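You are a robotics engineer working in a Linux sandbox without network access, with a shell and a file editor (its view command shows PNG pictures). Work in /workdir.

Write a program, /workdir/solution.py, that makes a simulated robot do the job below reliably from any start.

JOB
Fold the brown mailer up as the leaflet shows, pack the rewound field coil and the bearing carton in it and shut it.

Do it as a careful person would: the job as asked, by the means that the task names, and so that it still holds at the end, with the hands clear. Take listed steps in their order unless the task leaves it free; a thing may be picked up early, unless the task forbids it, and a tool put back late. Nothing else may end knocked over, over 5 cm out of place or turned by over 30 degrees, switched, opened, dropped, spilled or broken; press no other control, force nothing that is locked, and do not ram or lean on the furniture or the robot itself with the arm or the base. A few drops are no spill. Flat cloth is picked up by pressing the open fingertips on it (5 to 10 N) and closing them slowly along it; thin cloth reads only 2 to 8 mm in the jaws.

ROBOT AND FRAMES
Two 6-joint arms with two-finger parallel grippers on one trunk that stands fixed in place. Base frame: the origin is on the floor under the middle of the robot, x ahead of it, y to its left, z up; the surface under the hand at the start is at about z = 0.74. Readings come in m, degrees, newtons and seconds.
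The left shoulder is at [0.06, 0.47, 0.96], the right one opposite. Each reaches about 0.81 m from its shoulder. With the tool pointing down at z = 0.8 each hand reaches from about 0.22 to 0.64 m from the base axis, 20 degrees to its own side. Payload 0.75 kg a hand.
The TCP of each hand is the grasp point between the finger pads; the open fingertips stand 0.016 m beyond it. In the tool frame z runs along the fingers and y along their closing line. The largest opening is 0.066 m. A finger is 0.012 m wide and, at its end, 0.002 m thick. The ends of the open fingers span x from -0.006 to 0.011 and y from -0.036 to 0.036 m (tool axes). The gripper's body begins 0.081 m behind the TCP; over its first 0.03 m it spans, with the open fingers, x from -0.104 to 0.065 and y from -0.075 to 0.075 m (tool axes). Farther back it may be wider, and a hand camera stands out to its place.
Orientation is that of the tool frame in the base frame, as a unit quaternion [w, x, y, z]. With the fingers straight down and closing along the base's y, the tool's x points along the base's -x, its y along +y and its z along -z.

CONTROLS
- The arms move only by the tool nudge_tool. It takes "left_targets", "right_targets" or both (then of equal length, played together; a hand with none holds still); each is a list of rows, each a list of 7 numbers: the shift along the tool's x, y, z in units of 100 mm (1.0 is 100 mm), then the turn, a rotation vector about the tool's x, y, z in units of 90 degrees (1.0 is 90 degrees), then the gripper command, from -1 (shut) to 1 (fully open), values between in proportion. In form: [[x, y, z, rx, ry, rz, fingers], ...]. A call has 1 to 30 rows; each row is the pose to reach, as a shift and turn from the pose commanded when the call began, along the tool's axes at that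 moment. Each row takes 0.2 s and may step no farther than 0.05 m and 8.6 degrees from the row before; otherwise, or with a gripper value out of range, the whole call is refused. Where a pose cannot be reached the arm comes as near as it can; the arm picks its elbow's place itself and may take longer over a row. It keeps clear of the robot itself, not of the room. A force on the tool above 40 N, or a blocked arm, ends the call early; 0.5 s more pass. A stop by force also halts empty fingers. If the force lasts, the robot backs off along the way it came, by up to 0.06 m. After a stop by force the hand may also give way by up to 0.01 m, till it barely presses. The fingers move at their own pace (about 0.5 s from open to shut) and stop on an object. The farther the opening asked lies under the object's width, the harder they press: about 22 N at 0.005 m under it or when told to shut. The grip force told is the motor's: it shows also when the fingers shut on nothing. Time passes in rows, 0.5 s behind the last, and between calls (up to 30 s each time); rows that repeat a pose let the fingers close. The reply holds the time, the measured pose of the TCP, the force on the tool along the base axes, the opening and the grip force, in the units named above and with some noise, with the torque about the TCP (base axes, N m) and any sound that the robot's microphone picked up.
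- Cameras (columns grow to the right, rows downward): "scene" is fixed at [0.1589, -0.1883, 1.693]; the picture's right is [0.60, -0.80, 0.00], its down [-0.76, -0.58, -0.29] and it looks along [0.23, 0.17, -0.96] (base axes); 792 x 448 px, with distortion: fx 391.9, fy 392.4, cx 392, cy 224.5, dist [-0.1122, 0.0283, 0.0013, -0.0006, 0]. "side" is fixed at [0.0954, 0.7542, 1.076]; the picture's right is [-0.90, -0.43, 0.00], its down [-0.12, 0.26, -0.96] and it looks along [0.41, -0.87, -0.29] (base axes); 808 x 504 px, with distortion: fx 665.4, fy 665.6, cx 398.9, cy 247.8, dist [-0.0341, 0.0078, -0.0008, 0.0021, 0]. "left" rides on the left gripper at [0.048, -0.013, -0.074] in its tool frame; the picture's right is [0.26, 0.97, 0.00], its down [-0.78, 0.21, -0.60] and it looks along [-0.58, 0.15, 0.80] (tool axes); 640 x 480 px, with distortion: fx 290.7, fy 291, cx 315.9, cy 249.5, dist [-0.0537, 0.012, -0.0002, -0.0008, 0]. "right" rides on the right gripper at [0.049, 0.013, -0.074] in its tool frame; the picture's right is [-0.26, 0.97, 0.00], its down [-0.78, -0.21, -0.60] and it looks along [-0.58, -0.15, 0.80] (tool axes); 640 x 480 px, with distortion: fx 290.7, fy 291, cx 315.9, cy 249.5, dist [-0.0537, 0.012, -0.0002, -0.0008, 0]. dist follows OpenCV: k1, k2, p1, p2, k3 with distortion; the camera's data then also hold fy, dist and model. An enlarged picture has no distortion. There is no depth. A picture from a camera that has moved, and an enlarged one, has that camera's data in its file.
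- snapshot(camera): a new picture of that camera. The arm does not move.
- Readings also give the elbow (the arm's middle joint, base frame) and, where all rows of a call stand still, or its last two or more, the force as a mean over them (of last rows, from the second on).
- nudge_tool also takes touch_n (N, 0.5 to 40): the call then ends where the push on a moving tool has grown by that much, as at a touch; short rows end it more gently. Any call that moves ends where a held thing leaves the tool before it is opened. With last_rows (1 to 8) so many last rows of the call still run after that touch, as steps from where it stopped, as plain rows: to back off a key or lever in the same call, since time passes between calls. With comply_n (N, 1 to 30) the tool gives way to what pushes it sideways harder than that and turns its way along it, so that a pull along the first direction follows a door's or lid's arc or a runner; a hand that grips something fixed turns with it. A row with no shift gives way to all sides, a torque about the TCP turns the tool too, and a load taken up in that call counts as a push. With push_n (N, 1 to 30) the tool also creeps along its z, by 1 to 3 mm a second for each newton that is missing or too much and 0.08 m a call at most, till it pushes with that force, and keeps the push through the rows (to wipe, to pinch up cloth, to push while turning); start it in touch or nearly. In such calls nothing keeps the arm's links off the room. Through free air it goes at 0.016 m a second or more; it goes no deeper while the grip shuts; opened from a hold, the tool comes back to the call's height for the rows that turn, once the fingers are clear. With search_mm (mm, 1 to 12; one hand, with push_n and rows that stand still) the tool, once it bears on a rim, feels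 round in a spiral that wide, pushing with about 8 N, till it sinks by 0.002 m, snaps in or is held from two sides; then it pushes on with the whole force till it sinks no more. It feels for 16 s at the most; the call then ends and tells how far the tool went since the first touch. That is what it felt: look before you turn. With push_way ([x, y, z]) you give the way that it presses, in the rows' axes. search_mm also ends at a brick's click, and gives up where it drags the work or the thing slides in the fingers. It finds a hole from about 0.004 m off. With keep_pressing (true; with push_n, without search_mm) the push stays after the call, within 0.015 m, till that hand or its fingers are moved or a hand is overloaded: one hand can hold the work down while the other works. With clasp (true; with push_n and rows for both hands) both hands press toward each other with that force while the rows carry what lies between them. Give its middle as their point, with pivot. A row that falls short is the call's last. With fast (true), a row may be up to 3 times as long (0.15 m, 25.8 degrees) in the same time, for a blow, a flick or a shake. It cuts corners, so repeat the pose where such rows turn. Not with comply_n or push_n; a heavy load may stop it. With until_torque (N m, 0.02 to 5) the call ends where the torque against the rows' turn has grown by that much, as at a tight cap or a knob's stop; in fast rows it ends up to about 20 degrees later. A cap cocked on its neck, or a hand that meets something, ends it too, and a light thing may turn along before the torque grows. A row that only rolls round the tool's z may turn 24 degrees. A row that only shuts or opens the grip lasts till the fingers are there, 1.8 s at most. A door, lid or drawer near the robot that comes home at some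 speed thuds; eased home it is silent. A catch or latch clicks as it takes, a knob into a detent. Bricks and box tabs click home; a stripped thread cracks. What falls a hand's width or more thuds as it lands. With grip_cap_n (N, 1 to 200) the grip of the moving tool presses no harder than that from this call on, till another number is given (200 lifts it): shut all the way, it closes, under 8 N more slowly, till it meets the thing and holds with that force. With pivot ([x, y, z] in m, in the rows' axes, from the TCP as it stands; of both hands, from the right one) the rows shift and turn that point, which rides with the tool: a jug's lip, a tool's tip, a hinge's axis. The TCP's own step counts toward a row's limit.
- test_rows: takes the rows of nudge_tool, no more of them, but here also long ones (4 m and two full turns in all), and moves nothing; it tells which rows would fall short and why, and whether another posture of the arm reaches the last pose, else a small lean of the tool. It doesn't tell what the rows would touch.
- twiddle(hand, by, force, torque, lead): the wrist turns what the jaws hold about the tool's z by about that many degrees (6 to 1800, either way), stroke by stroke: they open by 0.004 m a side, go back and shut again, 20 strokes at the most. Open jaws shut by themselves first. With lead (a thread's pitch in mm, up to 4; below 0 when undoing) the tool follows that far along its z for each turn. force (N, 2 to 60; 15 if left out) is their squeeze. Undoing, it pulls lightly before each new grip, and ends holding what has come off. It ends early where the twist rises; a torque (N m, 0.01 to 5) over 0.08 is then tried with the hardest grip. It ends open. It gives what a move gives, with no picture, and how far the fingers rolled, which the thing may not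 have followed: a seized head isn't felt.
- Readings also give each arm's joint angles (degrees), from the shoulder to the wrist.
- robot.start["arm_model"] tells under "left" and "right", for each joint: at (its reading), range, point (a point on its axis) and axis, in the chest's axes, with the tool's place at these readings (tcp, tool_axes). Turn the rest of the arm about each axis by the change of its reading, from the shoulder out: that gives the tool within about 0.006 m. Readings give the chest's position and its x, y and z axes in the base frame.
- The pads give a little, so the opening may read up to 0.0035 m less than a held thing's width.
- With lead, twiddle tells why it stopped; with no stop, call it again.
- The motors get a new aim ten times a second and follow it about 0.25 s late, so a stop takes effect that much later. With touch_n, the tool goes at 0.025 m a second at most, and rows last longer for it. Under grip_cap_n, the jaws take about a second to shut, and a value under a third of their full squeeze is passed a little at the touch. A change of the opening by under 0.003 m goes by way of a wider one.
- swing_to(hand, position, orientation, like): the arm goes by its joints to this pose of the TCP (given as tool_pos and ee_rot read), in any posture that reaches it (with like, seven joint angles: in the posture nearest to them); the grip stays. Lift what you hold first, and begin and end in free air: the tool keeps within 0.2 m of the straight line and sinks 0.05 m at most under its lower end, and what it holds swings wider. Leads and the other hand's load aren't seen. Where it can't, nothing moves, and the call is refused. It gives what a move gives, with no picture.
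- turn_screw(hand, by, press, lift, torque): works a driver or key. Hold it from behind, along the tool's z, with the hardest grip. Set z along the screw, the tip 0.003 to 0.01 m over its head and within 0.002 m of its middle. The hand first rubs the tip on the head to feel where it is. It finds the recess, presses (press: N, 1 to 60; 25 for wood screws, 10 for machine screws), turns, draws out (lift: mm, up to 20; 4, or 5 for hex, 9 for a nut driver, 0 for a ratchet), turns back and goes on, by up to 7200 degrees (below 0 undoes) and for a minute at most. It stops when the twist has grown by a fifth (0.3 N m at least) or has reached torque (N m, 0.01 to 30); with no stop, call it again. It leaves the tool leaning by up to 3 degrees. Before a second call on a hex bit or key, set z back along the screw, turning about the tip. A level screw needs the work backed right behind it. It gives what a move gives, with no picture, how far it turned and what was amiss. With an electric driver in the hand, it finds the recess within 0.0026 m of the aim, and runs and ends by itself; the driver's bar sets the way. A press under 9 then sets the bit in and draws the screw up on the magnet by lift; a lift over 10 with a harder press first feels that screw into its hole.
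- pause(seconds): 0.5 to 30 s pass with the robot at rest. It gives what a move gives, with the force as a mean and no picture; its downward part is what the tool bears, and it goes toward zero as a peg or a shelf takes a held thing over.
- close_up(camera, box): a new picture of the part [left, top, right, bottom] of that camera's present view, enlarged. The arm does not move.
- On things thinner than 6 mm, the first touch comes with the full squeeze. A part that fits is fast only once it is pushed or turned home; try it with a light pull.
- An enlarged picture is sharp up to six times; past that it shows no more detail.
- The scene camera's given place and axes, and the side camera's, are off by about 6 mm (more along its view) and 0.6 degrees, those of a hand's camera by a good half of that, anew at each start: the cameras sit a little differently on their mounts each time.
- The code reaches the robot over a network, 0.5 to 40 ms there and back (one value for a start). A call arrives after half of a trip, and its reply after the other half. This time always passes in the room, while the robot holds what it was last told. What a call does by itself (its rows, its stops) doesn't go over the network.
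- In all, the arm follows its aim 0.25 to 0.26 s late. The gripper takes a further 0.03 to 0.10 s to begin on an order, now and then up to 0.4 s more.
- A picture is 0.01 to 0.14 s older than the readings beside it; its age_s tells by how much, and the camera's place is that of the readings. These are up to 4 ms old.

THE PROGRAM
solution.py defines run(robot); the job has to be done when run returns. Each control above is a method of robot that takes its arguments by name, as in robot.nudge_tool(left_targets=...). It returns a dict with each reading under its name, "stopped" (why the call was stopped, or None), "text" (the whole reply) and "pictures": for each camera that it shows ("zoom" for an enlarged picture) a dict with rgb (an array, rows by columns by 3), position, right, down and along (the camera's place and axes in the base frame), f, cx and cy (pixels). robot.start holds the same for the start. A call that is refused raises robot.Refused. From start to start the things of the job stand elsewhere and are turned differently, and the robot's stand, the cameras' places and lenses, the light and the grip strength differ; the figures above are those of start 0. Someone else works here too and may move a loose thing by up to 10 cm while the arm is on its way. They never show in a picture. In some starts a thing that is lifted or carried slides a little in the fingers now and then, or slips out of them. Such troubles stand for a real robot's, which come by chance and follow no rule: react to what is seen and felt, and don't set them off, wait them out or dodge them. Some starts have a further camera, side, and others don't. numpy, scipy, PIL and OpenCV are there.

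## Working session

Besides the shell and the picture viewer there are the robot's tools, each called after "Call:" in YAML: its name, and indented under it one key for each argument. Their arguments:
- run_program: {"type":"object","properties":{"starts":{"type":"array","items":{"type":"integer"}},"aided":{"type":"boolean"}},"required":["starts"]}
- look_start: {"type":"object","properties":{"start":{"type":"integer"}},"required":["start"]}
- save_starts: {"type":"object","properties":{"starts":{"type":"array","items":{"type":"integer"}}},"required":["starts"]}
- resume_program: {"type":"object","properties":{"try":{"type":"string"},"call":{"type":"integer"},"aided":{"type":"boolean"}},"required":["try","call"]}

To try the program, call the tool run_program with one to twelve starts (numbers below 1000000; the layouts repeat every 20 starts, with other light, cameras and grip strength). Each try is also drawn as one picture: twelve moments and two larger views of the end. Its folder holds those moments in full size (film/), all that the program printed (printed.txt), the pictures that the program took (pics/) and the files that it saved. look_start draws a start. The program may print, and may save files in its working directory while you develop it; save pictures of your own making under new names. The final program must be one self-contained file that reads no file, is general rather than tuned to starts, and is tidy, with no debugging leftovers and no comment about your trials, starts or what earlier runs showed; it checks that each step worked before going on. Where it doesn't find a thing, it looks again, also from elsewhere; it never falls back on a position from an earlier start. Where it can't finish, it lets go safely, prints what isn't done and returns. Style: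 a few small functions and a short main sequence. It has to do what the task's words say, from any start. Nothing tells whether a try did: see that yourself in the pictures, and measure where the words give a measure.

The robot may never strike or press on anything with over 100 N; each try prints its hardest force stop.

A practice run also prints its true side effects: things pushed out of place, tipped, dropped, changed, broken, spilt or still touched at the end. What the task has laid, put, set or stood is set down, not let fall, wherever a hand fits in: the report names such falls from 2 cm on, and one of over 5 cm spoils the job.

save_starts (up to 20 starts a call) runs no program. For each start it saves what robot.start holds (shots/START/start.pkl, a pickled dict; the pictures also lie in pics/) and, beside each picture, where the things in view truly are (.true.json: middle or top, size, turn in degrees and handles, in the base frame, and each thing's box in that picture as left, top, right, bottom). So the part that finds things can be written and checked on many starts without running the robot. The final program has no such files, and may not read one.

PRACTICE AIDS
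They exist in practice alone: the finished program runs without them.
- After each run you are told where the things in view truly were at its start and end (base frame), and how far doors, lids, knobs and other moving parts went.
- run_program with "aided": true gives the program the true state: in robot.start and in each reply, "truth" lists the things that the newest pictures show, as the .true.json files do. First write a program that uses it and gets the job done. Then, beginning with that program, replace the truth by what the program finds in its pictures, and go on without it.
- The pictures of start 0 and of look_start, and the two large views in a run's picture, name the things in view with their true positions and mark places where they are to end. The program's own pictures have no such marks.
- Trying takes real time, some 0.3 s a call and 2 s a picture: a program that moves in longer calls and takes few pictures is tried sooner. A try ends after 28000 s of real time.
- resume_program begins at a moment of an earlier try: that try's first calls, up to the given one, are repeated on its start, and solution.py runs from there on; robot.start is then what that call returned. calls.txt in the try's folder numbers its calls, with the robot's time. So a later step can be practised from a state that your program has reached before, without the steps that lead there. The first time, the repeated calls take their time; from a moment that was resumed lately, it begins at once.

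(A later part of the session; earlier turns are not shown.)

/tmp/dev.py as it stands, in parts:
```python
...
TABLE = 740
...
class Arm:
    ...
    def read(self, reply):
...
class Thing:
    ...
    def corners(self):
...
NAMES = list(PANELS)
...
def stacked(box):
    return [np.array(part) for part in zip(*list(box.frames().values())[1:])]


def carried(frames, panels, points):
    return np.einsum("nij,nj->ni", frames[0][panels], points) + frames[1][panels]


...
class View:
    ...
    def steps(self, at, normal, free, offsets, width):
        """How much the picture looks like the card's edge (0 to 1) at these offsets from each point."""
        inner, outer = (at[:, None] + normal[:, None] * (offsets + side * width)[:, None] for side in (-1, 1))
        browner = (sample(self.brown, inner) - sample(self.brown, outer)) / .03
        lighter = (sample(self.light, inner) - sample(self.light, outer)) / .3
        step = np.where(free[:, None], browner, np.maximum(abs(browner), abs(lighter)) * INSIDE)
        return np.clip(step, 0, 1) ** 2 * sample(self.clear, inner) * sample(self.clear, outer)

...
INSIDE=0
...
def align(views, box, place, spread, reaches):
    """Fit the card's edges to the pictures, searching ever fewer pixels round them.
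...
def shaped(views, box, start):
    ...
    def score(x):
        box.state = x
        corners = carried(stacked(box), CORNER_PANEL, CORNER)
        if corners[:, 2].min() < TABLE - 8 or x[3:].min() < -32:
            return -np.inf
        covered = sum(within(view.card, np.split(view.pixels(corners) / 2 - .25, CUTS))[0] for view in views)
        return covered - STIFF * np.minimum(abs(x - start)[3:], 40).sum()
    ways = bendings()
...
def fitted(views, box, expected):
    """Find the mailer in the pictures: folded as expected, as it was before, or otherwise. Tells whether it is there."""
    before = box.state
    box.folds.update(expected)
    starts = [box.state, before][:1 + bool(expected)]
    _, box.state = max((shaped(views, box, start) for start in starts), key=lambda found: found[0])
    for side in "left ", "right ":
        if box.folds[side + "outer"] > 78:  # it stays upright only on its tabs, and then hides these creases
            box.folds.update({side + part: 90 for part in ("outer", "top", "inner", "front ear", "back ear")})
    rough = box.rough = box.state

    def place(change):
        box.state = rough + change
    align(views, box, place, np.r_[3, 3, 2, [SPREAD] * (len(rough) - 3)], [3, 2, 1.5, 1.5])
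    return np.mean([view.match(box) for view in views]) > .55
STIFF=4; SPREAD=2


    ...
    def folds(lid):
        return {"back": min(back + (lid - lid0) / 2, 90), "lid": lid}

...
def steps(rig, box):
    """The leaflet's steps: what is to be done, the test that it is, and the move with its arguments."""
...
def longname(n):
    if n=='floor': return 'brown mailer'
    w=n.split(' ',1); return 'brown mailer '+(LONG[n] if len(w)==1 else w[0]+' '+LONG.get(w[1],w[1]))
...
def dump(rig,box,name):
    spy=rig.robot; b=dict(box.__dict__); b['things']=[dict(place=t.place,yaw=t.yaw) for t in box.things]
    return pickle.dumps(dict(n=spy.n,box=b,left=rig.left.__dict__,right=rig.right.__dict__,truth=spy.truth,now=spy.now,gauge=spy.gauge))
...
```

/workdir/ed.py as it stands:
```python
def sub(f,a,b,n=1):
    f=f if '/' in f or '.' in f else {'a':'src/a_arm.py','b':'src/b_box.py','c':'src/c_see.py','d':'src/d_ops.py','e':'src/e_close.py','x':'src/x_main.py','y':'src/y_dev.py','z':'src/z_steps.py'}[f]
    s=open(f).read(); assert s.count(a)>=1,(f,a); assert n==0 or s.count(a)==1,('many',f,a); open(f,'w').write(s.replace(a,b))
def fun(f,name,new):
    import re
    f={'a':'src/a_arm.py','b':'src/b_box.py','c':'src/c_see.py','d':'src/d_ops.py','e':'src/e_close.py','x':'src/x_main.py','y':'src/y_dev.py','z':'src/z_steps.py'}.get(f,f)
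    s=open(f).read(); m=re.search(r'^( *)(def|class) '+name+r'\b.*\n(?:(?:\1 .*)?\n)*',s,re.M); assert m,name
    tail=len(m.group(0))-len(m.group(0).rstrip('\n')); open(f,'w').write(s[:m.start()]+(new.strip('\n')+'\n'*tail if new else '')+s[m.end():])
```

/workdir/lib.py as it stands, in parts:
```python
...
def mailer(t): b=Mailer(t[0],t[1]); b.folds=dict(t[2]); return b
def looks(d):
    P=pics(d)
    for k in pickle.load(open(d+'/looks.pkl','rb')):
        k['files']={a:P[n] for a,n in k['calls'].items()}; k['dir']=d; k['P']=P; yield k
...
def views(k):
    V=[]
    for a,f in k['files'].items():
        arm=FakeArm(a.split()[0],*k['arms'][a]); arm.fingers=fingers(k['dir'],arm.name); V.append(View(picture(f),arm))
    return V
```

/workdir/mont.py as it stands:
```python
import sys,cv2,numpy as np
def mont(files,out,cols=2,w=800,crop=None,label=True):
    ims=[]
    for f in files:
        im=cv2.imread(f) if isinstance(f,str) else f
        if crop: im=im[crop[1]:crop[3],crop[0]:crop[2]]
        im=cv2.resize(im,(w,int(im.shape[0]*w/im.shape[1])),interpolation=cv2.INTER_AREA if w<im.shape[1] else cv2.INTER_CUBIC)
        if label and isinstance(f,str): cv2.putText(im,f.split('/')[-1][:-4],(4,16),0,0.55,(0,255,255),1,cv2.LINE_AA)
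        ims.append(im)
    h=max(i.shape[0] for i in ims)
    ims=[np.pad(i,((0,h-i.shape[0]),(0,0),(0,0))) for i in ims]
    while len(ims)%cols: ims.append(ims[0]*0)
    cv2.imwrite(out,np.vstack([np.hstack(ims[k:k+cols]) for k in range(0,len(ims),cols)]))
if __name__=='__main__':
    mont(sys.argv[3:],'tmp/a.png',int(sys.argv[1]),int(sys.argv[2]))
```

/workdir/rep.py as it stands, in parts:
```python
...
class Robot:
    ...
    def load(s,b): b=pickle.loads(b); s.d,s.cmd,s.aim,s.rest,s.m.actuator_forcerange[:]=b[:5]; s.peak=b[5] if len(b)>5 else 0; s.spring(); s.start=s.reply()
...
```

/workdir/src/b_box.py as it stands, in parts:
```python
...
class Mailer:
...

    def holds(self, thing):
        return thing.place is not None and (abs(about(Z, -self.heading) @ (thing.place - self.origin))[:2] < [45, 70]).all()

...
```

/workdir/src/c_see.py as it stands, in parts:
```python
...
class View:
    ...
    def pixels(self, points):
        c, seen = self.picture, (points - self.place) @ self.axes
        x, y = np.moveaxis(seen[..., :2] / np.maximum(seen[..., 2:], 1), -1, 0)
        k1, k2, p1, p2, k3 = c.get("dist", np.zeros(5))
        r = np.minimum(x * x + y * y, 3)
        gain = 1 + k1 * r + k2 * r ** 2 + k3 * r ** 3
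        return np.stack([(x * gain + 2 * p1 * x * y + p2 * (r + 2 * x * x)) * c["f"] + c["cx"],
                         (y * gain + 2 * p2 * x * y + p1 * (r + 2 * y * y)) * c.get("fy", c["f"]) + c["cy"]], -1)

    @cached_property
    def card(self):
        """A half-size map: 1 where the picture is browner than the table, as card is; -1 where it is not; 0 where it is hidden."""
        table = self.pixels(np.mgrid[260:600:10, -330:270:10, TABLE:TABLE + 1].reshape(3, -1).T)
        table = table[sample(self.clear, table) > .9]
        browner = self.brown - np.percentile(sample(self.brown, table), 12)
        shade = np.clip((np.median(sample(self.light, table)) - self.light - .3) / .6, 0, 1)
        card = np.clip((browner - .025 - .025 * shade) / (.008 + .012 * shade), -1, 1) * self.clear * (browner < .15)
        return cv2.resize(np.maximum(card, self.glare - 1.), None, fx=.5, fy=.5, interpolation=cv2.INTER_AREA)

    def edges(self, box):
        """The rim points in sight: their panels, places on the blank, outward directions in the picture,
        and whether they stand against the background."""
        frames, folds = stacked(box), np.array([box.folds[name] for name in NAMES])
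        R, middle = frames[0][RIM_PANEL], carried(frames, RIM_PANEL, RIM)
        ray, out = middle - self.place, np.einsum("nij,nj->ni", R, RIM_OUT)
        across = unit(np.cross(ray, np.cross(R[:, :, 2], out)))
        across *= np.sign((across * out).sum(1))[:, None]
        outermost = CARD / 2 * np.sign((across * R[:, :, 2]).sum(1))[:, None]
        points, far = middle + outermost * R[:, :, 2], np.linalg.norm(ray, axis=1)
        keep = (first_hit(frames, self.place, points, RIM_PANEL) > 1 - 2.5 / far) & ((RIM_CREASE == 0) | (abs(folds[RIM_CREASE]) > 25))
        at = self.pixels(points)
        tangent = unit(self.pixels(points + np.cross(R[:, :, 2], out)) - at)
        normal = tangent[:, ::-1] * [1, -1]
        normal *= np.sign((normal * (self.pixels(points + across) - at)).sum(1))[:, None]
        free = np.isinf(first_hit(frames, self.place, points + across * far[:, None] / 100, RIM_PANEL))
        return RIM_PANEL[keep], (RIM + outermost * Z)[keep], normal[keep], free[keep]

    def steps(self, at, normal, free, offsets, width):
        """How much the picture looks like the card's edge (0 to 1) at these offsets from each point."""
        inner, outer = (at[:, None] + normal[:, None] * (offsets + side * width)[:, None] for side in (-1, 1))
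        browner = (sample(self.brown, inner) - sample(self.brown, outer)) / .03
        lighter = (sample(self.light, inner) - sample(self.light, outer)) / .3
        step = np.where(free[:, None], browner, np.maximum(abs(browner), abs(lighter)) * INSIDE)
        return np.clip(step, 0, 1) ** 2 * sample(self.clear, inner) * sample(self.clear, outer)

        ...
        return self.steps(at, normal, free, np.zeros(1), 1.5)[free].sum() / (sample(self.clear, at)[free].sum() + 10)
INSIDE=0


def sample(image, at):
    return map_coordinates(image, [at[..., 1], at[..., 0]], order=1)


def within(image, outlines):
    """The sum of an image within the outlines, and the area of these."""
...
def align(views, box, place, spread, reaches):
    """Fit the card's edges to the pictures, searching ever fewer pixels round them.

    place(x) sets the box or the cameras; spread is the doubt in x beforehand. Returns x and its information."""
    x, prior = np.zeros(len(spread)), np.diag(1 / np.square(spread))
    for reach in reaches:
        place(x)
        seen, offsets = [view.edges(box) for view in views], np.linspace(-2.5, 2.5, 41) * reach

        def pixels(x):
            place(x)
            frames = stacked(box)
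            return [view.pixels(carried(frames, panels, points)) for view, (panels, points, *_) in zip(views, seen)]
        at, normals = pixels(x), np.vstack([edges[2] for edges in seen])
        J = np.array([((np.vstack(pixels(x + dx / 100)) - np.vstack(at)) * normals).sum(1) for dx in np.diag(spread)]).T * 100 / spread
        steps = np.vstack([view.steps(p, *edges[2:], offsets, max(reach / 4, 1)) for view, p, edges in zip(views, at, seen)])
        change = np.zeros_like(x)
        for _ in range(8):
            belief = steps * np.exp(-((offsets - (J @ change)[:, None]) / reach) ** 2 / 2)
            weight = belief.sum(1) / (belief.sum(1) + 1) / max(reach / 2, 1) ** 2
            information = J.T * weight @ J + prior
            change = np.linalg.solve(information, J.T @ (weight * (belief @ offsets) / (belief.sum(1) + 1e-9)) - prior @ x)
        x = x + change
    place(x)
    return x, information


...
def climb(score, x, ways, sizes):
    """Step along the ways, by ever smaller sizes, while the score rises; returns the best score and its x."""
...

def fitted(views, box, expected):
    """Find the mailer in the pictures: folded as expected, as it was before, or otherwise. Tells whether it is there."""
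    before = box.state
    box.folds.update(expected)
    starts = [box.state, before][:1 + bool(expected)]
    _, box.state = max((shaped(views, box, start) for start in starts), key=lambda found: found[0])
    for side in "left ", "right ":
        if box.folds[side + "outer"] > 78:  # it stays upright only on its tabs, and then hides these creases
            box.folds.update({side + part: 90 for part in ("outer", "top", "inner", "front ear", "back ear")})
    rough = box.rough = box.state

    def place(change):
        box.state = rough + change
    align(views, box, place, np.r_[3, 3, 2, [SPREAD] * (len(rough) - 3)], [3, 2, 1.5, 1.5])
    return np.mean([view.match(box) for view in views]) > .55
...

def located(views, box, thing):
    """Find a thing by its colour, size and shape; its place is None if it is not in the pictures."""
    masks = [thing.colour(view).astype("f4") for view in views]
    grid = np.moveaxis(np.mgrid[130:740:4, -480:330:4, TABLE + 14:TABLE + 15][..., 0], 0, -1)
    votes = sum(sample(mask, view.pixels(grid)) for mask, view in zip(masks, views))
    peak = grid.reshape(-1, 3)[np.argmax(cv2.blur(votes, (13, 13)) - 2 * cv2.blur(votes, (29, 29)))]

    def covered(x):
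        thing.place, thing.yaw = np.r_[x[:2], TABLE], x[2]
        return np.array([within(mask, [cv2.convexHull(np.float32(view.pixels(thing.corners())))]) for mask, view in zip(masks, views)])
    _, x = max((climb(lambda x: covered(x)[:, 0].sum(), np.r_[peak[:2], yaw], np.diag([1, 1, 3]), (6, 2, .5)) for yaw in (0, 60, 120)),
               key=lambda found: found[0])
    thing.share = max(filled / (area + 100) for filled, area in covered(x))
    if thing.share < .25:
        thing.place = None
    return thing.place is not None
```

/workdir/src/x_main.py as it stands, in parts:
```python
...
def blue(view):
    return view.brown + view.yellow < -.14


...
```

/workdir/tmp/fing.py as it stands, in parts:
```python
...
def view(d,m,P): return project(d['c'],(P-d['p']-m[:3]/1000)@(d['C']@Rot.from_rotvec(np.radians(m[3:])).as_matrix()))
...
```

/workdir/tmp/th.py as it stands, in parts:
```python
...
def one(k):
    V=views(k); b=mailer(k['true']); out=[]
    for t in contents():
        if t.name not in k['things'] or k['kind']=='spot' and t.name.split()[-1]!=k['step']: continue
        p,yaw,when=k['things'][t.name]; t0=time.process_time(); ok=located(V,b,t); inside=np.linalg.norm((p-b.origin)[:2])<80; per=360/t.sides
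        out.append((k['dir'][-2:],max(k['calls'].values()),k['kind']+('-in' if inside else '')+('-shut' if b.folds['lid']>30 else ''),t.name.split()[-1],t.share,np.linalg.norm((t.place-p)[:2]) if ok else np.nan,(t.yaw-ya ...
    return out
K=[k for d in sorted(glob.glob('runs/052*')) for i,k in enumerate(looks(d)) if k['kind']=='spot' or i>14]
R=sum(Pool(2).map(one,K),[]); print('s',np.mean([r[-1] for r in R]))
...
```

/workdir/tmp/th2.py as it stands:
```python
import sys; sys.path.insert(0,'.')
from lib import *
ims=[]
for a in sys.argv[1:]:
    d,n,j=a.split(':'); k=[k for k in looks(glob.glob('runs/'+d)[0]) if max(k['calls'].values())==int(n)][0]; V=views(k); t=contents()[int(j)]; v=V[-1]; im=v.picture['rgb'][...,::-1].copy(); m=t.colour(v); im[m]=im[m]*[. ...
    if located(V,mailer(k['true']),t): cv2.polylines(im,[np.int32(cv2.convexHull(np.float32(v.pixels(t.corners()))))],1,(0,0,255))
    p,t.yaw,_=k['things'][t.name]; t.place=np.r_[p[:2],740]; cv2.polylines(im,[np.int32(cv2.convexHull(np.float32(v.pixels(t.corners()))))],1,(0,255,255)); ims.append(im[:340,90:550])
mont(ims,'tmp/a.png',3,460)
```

View /workdir/tmp/a.png

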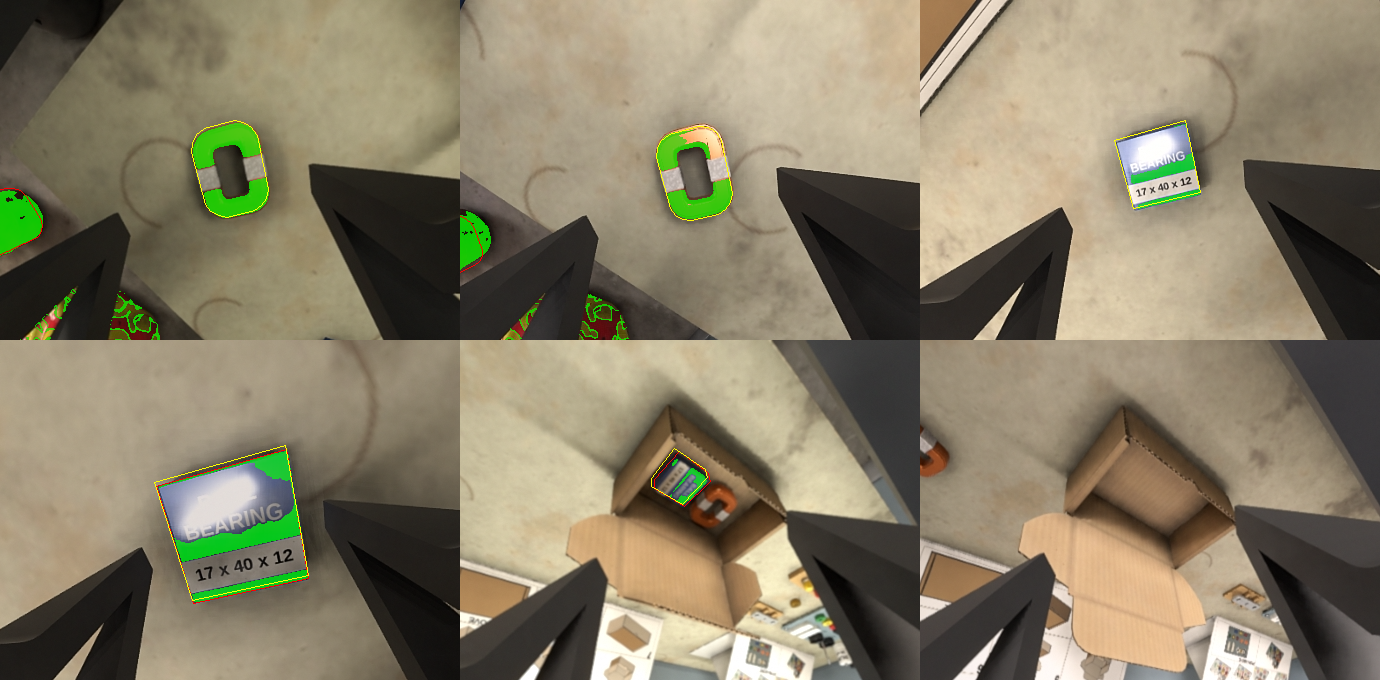

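```bash
cd /workdir && python3 - <<'E'
from ed import *
s=open('src/c_see.py').read()
a=s.index('    @cached_property\n    def card'); b=s.index('    def edges(self')
s=s[:a]+'''    def of_table(self, image, percentile=50):
        """What an image holds on the middle of the table."""
        at = self.pixels(np.mgrid[260:600:10, -330:270:10, TABLE:TABLE + 1].reshape(3, -1).T)
        values = sample(image, at)[sample(self.clear, at) > .9]
        return np.percentile(values if len(values) else image, percentile)

    @cached_property
    def card(self):
        """A half-size map: 1 where the picture is browner than the table or its shadows, -1 where it is not, 0 if in doubt."""
        browner = self.brown - self.of_table(self.brown, 12)
        shade = np.clip((self.of_table(self.light) - self.light - .3) / .6, 0, 1)
        card = np.clip((browner - .025 - .025 * shade) / (.008 + .012 * shade), -1, 1) * self.clear * (browner < .15)
        return cv2.resize(np.maximum(card, self.glare - 1.), None, fx=.5, fy=.5, interpolation=cv2.INTER_AREA)

    @cached_property
    def foreign(self):
        """A map of what is neither table nor card, from 0 to 1."""
        warmer = self.brown + self.yellow - self.of_table(self.brown + self.yellow, 25)
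        return np.clip(np.maximum(-warmer / .04 - .6, self.brown / .03 - 4.5), 0, 1).astype("f4")

'''+s[b:]
s=s[:s.index('def located(')]+'''def located(views, thing):
    """Find a thing by its colour, size and shape; its place is None if it is not in the pictures."""
    grid = np.moveaxis(np.mgrid[150:740:4, -440:330:4, TABLE + 14:TABLE + 15][..., 0], 0, -1)
    coloured = [thing.colour(view) * (1 - view.fingers) for view in views]
    masks = [(view.foreign * view.clear + own) / 2 for view, own in zip(views, coloured)]
    own, foreign = (sum(sample(image, view.pixels(grid)) for image, view in zip(images, views)) for images in (coloured, masks))
    votes = cv2.blur(own, (13, 13)) * (cv2.blur(foreign, (13, 13)) / (cv2.blur(foreign, (31, 31)) + .02)) ** 2

    def covered(x, images):
        thing.place, thing.yaw = np.r_[x[:2], TABLE], x[2]
        return np.array([within(image, [cv2.convexHull(np.float32(view.pixels(thing.corners())))]) for image, view in zip(images, views)])
    starts = [np.r_[grid.reshape(-1, 3)[votes.argmax(), :2], yaw] for yaw in (0, 60, 120)]
    _, x = max((climb(lambda x: covered(x, masks)[:, 0].sum(), start, np.diag([1, 1, 3]), (6, 2, .5)) for start in starts),
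               key=lambda found: found[0])
    thing.share = max(filled / (area + 100) for filled, area in covered(x, coloured))
    if thing.share < .12:
        thing.place = None
    return thing.place is not None
'''
s=s.replace("thing.colour(view) * (1 - view.fingers)","np.float32(thing.colour(view) * (1 - view.arm.fingers))")
open('src/c_see.py','w').write(s)
sub('x',"view.brown + view.yellow < -.14","view.brown + view.yellow < -.12")
E
sed -i 's/located(V,b,t)/located(V,t)/' tmp/th.py; sed -i "s/located(V,mailer(k\['true'\]),t)/located(V,t)/" tmp/th2.py
export OMP_NUM_THREADS=1 OPENBLAS_NUM_THREADS=1; python3 tmp/th.py 2>&1 | grep -v "Warn\|return" | tail -14; python3 tmp/ev.py 052 mode=blind lim=6 n=2 | tail -15
```

```text
s 0.5391384448789474
('look', 'carton') 24 lost 0 share [0.51 0.63 0.72] off [1.66 6.83 7.49] yaw [1.25 2.27 4.12]
('look', 'coil') 16 lost 0 share [0.46 0.56 0.62] off [1.26 2.86 3.32] yaw [ 2.23  9.   12.83]
('look-in', 'carton') 49 lost 6 share [0.03 0.4  0.62] off [20.32 45.64 61.67] yaw [ 6.45 11.85 22.05]
('look-in', 'coil') 57 lost 0 share [0.53 0.6  0.66] off [1.82 2.75 3.34] yaw [1.85 3.45 5.11]
('look-in-shut', 'carton') 6 lost 6 share [0. 0. 0.] off [nan nan nan] yaw [20.81 41.87 43.12]
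('look-in-shut', 'coil') 6 lost 5 share [0.   0.03 0.29] off [226.44 226.44 226.44] yaw [66.6  73.51 73.96]
('spot', 'carton') 16 lost 0 share [0.21 0.5  0.61] off [0.88 1.75 2.05] yaw [1.04 2.24 2.95]
('spot', 'coil') 16 lost 0 share [0.27 0.54 0.91] off [  0.97  79.02 196.87] yaw [ 0.95 22.5  80.33]
[('20', 440, 'look-in', 'carton'), ('20', 464, 'look-in', 'carton'), ('20', 492, 'look-in', 'carton'), ('20', 521, 'look-in', 'carton'), ('22', 405, 'spot', 'coil'), ('22', 502, 'look-in', 'carton'), ('22', 531, 'look-in', 'carton'), ('23', 433, 'look-in', 'carton'), ('23', 458, 'look-in', 'carton'), ('23', 487, 'look-in', 'carton'), ('23', 516, 'look-in', 'carton'), ('25', 349, 'look', 'carton')]
22 bad
20 234 earsL m0.79 lfe=-1/89
20 286 sideL m0.78 lt=12/35 li=27/6
20 352 sideR m0.86 rt=1/42 ri=39/2
20 464 crease m0.89 T=91/56
20 521 wingR m0.88 T=149/55
23 278 sideL m0.76 lt=-1/26 li=41/17
23 344 sideR m0.84 rt=23/40 ri=19/2
23 458 crease m0.83 T=80/56
23 516 wingR m0.89 T=152/55
25 308 sideL m0.71 lt=-0/36 li=41/6
25 374 sideR m0.81 rt=8/40 ri=33/1
25 500 crease m0.85 T=81/56
25 557 wingR m0.89 T=152/55
26 255 earsR m0.78 rfe=99/90
```

```bash
cd /workdir && python3 - <<'E'
from ed import *
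sub('c',"STIFF * np.minimum(abs(x - start)[3:], 40).sum()","3 * abs(x - start)[3:].sum()")
sub('c',"STIFF=4; SPREAD=2\n","")
sub('c',"np.r_[3, 3, 2, [SPREAD] * (len(rough) - 3)]","np.r_[3, 3, [2] * (len(rough) - 2)]")
sub('c','''    def foreign(self):
        """A map of what is neither table nor card, from 0 to 1."""
        warmer = self.brown + self.yellow - self.of_table(self.brown + self.yellow, 25)
        return np.clip(np.maximum(-warmer / .04 - .6, self.brown / .03 - 4.5), 0, 1).astype("f4")
''','''    def cool(self):
        """A map of what is greyer or bluer than table and card, from 0 to 1."""
        cooler = self.of_table(self.brown + self.yellow, 25) - self.brown - self.yellow
        return np.float32(np.clip(cooler / .04 - .6, 0, 1) * self.clear)
''')
fun('c','located','''def located(views, thing):
    """Find a thing by its colour, size and shape, near its last place first; its place is None if it is not in the pictures."""
    grid = np.moveaxis(np.mgrid[150:740:4, -430:330:4, TABLE + 14:TABLE + 15][..., 0], 0, -1)
    coloured = [np.float32(thing.colour(view) * (1 - view.arm.fingers)) for view in views]
    masks = [np.maximum(own, view.cool / 3) for view, own in zip(views, coloured)]
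    own, cool = (sum(sample(image, view.pixels(grid)) for image, view in zip(images, views))
                 for images in (coloured, [view.cool for view in views]))
    votes = cv2.blur(own, (13, 13)) ** 2 / (cv2.blur(own + cool, (31, 31)) + .02)
    if thing.place is not None:
        votes /= 1 + np.sum((grid - thing.place) ** 2, -1) / 80 ** 2

    def covered(x, images):
        thing.place, thing.yaw = np.r_[x[:2], TABLE], x[2]
        return np.array([within(image, [cv2.convexHull(np.float32(view.pixels(thing.corners())))]) for image, view in zip(images, views)])
    starts = [np.r_[grid.reshape(-1, 3)[votes.argmax(), :2], yaw] for yaw in (0, 60, 120)]
    _, x = max((climb(lambda x: covered(x, masks)[:, 0].sum(), start, np.diag([1, 1, 3]), (6, 2, .5)) for start in starts),
               key=lambda found: found[0])
    thing.share = max(filled / (area + 100) for filled, area in covered(x, coloured))
    if thing.share < .12:
        thing.place = None
    return thing.place is not None
''')
E
sed -i "s/t0=time.process_time(); ok=/t0=time.process_time(); t.place=p+[50,-50,0] if k['kind']=='spot' and len(sys.argv)<2 else None; ok=/" tmp/th.py
export OMP_NUM_THREADS=1 OPENBLAS_NUM_THREADS=1; python3 tmp/th.py 2>&1 | grep -v "Warn\|return" | tail -14; python3 tmp/ev.py 052 mode=blind lim=6 n=2 | grep -v "lt=\|rt=" | tail -15; python3 - <<'E'
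from lib import *
for s,n in (('22',405),('35',388)):
    k=[k for k in looks('runs/052_start'+s) if max(k['calls'].values())==n][0]; v=views(k)[0]
    for x in (200,300,400): print(x,[y for y in range(-330,-600,-5) if sample(v.cool,v.pixels(np.array([[x,y,740.]])))[0]>.5][:1],end=' ')
E
```

```text
s 0.5139623375789475
('look', 'carton') 24 lost 0 share [0.53 0.63 0.72] off [1.26 3.61 5.92] yaw [0.66 2.15 3.67]
('look', 'coil') 16 lost 0 share [0.45 0.57 0.65] off [1.24 3.37 5.14] yaw [2.12 6.01 9.95]
('look-in', 'carton') 49 lost 0 share [0.28 0.49 0.63] off [3.41 5.95 7.16] yaw [2.05 6.15 7.96]
('look-in', 'coil') 57 lost 0 share [0.53 0.6  0.66] off [1.79 2.99 3.64] yaw [1.55 3.79 5.61]
('look-in-shut', 'carton') 6 lost 6 share [0. 0. 0.] off [nan nan nan] yaw [14.54 33.9  36.67]
('look-in-shut', 'coil') 6 lost 5 share [0.   0.03 0.24] off [198.87 198.87 198.87] yaw [31.22 76.07 78.46]
('spot', 'carton') 16 lost 0 share [0.22 0.5  0.62] off [0.89 1.43 1.49] yaw [0.84 1.64 3.05]
('spot', 'coil') 16 lost 0 share [0.28 0.54 0.6 ] off [0.94 1.71 1.73] yaw [0.92 2.24 3.12]
[('20', 492, 'look-in', 'carton'), ('23', 487, 'look-in', 'carton'), ('36', 453, 'look-in', 'carton'), ('36', 644, 'look-in', 'carton')]
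blind 57 looks; s each 2.4 match [0.64 0.71 0.83]
final x:0.5 y:0.5 h:0.1 F:0.8 B:0.3 L:1.4 T:1.5 lfe:19.2 lbe:3.4 lw:1.1 lo:1.1 lt:8.8 li:9.0 rfe:15.7 rbe:2.7 rw:1.1 ro:0.7 rt:6.4 ri:6.7
16 bad
20 234 earsL m0.80 lfe=21/89 lbe=78/89
20 352 sideR m0.88 ri=14/2
22 269 earsR m0.83 rfe=20/88
23 226 earsL m0.79 lfe=28/89 lbe=76/87
25 256 earsL m0.75 lfe=27/89 lbe=79/88
26 255 earsR m0.77 rfe=23/90 rbe=82/89
29 265 earsR m0.76 rfe=20/89 rbe=83/90
35 226 earsL m0.81 lfe=24/88 lbe=81/90
36 225 earsL m0.76 lfe=20/91 lbe=79/90
200 [] 300 [] 400 [] 200 [] 300 [] 400 [] 
```

```bash
cd /workdir && cat > tmp/ear.py <<'E'
import sys; sys.path.insert(0,'.')
import lib
from lib import *
from multiprocessing import Pool
cv2.setNumThreads(1); lib.INSIDE=1
A=np.arange(-24,111,4)
def one(k):
    V=views(k); b=mailer(k['true']); out=[]
    for n in NAMES:
        if not n.endswith('ear') or longname(n) not in k['seen'] or b.folds[n.split()[0]+' outer']>25: continue
        t=b.folds[n]; S=[]
        for b.folds[n] in A:
            s=np.zeros(2)
            for v in V:
                pn,pts,nr,free=v.edges(b); u=pn==NAMES.index(n); at=v.pixels(carried(stacked(b),pn[u],pts[u])); s+=v.steps(at,nr[u],free[u],np.linspace(-1,1,3),1.5).max(1).sum(),sample(v.clear,at).sum()
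            S.append(s)
        b.folds[n]=t; out.append((k['dir'][-2:],n,t,np.array(S)))
    return out
K=[k for d in sorted(glob.glob('runs/052*')) for k in looks(d) if k['kind']=='look' and k['step'].startswith('ears')]
R=sum(Pool(2).map(one,K),[]); pickle.dump(R,open('tmp/ear.pkl','wb'))
for c in (0,.2,.3,.4,.5):
    E=np.array([A[np.argmax(S@[1,-c])]-t for _,n,t,S in R]); print(c,len(E),np.percentile(abs(E),[50,90,100]),(abs(E)>8).sum())
for r in R[4:12]: print(r[:2],round(r[2]),np.int32(r[3]@[1,-.3]))
E
export OMP_NUM_THREADS=1 OPENBLAS_NUM_THREADS=1; python3 tmp/ear.py
```

```text
0 87 [1.5  3.48 5.4 ] 0
0.2 87 [1.4  3.04 4.4 ] 0
0.3 87 [1.4  2.64 4.4 ] 0
0.4 87 [1.4  2.34 4.4 ] 0
0.5 87 [1.2 2.3 4.3] 0
('20', 'left front ear') 89 [-13 -14 -11  -6   5  17  12  -2  -7  -8 -13 -14 -14 -10 -14 -16 -17 -17 -17 -14 -10  -5   5   9  16  29  49  74  89  84  53  34  25  11]
('20', 'left back ear') 89 [-17 -14 -13  -6  -9 -12 -15 -19 -24 -26 -26 -24 -19   1  -2  -3  -3  -3   0   7  13  23  31  44  49  56  78 100 109 105  72  53  42  37]
('20', 'right front ear') -13 [ -8  -1  14  46  18  10  -1  -8 -15 -19 -22 -25 -27 -34 -35 -36 -37 -38 -37 -38 -37 -35 -37 -37 -36 -32 -33 -33 -30 -30 -30 -30 -28 -29]
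('20', 'left front ear') 89 [-13 -13 -11  -4   9  21  11  -7  -9  -9 -14 -14 -14 -14 -18 -19 -19 -19 -18 -16 -13  -5   1   7  13  31  50  71  90  84  48  32  22  11]
('20', 'left back ear') 88 [-19 -16 -13  -7 -13 -11 -11 -17 -24 -26 -26 -24 -20  -1  -4  -6  -6  -4   4   7  14  22  30  44  51  56  78 104 106 100  69  47  38  31]
('20', 'right front ear') 88 [-17 -15 -13  -8   0   9   0 -13 -16 -18 -18 -15 -15 -15 -17 -16 -18 -19 -17 -16 -13  -8  -3   0   7  17  34  58  74  70  38  21  20  12]
('20', 'right back ear') 87 [-18 -16 -12 -12 -13 -15 -17 -23 -29 -29 -29 -27 -19  -6  -9 -10 -11 -10   0   2   5  10  20  32  38  50  71  88  93  75  53  46  35  29]
('22', 'left front ear') -9 [ -6  -1   3  13  31   5  -7 -12  -9 -13 -17 -20 -22 -23 -23 -21 -24 -27 -29 -29 -30 -31 -31 -31 -31 -29 -27 -21 -12 -10 -10 -10 -14 -17]
```

```bash
cd /workdir && python3 - <<'E'
from ed import *
sub('c',"np.maximum(abs(browner), abs(lighter)) * INSIDE)","np.maximum(abs(browner), abs(lighter)))")
sub('c',"INSIDE=0\n","")
sub('c','''        seen, offsets = [view.edges(box) for view in views], np.linspace(-2.5, 2.5, 41) * reach
''','''        seen = [[part[edges[3]] for part in edges] for edges in (view.edges(box) for view in views)]
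        offsets = np.linspace(-2.5, 2.5, 41) * reach
''')
sub('c','''def fitted(''','''def scan(views, box, flap):
    """Set a flap to the angle at which its edges show best: it may stand in front of other card."""
    def evidence(angle):
        box.folds[flap], total = angle, 0
        for view in views:
            panels, points, normal, free = view.edges(box)
            own = panels == NAMES.index(flap)
            at = view.pixels(carried(stacked(box), panels[own], points[own]))
            total += (view.steps(at, normal[own], free[own], np.arange(-1, 2), 1.5).max(1) - .4 * sample(view.clear, at)).sum()
        return total
    present = box.folds[flap]
    _, box.folds[flap] = max((evidence(present) + 12, present), *((evidence(angle), angle) for angle in np.arange(-24, 120, 4.)))


def fitted(''')
sub('c','''    align(views, box, place, np.r_[3, 3, [2] * (len(rough) - 2)], [3, 2, 1.5, 1.5])
''','''    align(views, box, place, np.r_[3, 3, [2] * (len(rough) - 2)], [3, 2, 1.5, 1.5])
    for flap in box.standing():
        scan(views, box, flap)
''')
sub('b','''    def holds(self''','''    def standing(self):
        """The flaps that are up from the table and not yet covered."""
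        ears = [f"{side} {wall} ear" for side in ("left", "right") for wall in ("front", "back")
                if self.folds[wall] > 60 and self.folds[side + " outer"] < 25]
        return ears + ["tuck", "left wing", "right wing"] * bool(self.folds["back"] > 60 > self.folds["lid"])

    def holds(self''')
E
export OMP_NUM_THREADS=1 OPENBLAS_NUM_THREADS=1; python3 tmp/ev.py 052 mode=blind lim=6 n=2 | grep -v "lt=\|rt=" | tail -15;  python3 tmp/ev.py 051_start5 lim=7 | tail -12
```

```text
blind 57 looks; s each 9.5 match [0.64 0.71 0.84]
final x:0.5 y:0.5 h:0.1 F:0.8 B:0.3 L:1.4 T:1.7 lfe:0.5 lbe:1.0 lw:1.1 lo:1.1 lt:8.8 li:9.0 rfe:1.5 rbe:2.1 rw:1.1 ro:0.7 rt:6.4 ri:6.7
9 bad
20 352 sideR m0.88 ri=14/2
29 265 earsR m0.77 rbe=83/90
 23 looks; s each 4.8 match [0.71 0.73 0.81]
final x:0.3 y:0.4 h:0.2 F:1.1 B:nan L:nan T:nan lfe:1.7 lbe:1.0 lw:3.4 lo:4.5 lt:10.4 li:3.7 rfe:nan rbe:0.3 rw:0.3 ro:0.3 rt:1.0 ri:1.5
2 bad
t5 357 sideL m0.71 lo=72/51 lt=82/33 li=91/76
t5 395 sideL m0.72 lw=65/53/workdir/tmp/ev.py:24: RuntimeWarning: Mean of empty slice
  E=np.array([r[j] for r in R]); print(t,' '.join(f'{n}:{np.sqrt(np.nanmean(e**2)):.1f}' for n,e in zip(N,E.T)))
```

```bash
cd /workdir && cat > tmp/jump.py <<'E'
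import sys,glob,pickle,numpy as np
for d in sorted(sum([glob.glob('runs/'+g+'*') for g in sys.argv[1:]],[])):
    L=pickle.load(open(d+'/log.pkl','rb')); last={}; out=''
    for n,c,kw,r in L:
        for t in r.get('truth') or []:
            if t['name'] in('rewound field coil','bearing carton','brown mailer'):
                p=1000*np.array(t['centre']); q=last.get(t['name']); last[t['name']]=(n,p)
                if q is None: continue
                m=np.linalg.norm(p-q[1]); hand=min(np.linalg.norm(1000*np.array(r[a+'_tool_pos'])-p) for a in('left','right'))
                if t['name']=='brown mailer':
                    if m>16 and n>125 and hand>110: out+=f' M@{n}:{m:.0f}'
                elif m>4 and q[1][1]<-120 and p[2]<750: out+=f" {t['name'].split()[-1]}@{q[0]}-{n}:{m:.0f}"
        if r.get('stopped') and 'left the' in r['stopped']: out+=f' slip@{n}'
    print(d[5:],out[:200])
E
python3 tmp/jump.py 051 052
```

```text
Traceback (most recent call last):
  File "/workdir/tmp/jump.py", line 9, in <module>
    m=np.linalg.norm(p-q[1]); hand=min(np.linalg.norm(1000*np.array(r[a+'_tool_pos'])-p) for a in('left','right'))
                                   ~~~^^^^^^^^^^^^^^^^^^^^^^^^^^^^^^^^^^^^^^^^^^^^^^^^^^^^^^^^^^^^^^^^^^^^^^^^^^^^
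  File "/workdir/tmp/jump.py", line 9, in <genexpr>
    m=np.linalg.norm(p-q[1]); hand=min(np.linalg.norm(1000*np.array(r[a+'_tool_pos'])-p) for a in('left','right'))
                                                                    ~^^^^^^^^^^^^^^^
KeyError: 'left_tool_pos'
```

```bash
cd /workdir && sed -i "s/np.array(r\[a+'_tool_pos'\])/np.array(r.get(a+'_tool_pos',[0,0,0]))/" tmp/jump.py && python3 tmp/jump.py 051 052
```

```text
051_start12  coil@34-35:15
051_start13  M@290:37
051_start19  coil@379-380:27 coil@401-402:24 coil@422-423:26 coil@443-444:23 coil@464-465:26
051_start4 
051_start5  M@158:45 M@160:34
051_start8  M@217:36 coil@342-343:26 coil@363-364:27 coil@384-385:24 coil@406-407:22 coil@428-429:25
052_start20 
052_start22 
052_start23 
052_start25  M@174:32
052_start26  M@263:37 M@522:22 M@566:26 M@610:25 M@654:28
052_start29  M@154:45 M@156:33
052_start35  M@261:37
052_start36  M@261:35 M@529:18 M@575:19 M@622:21 M@667:20 M@712:24
```

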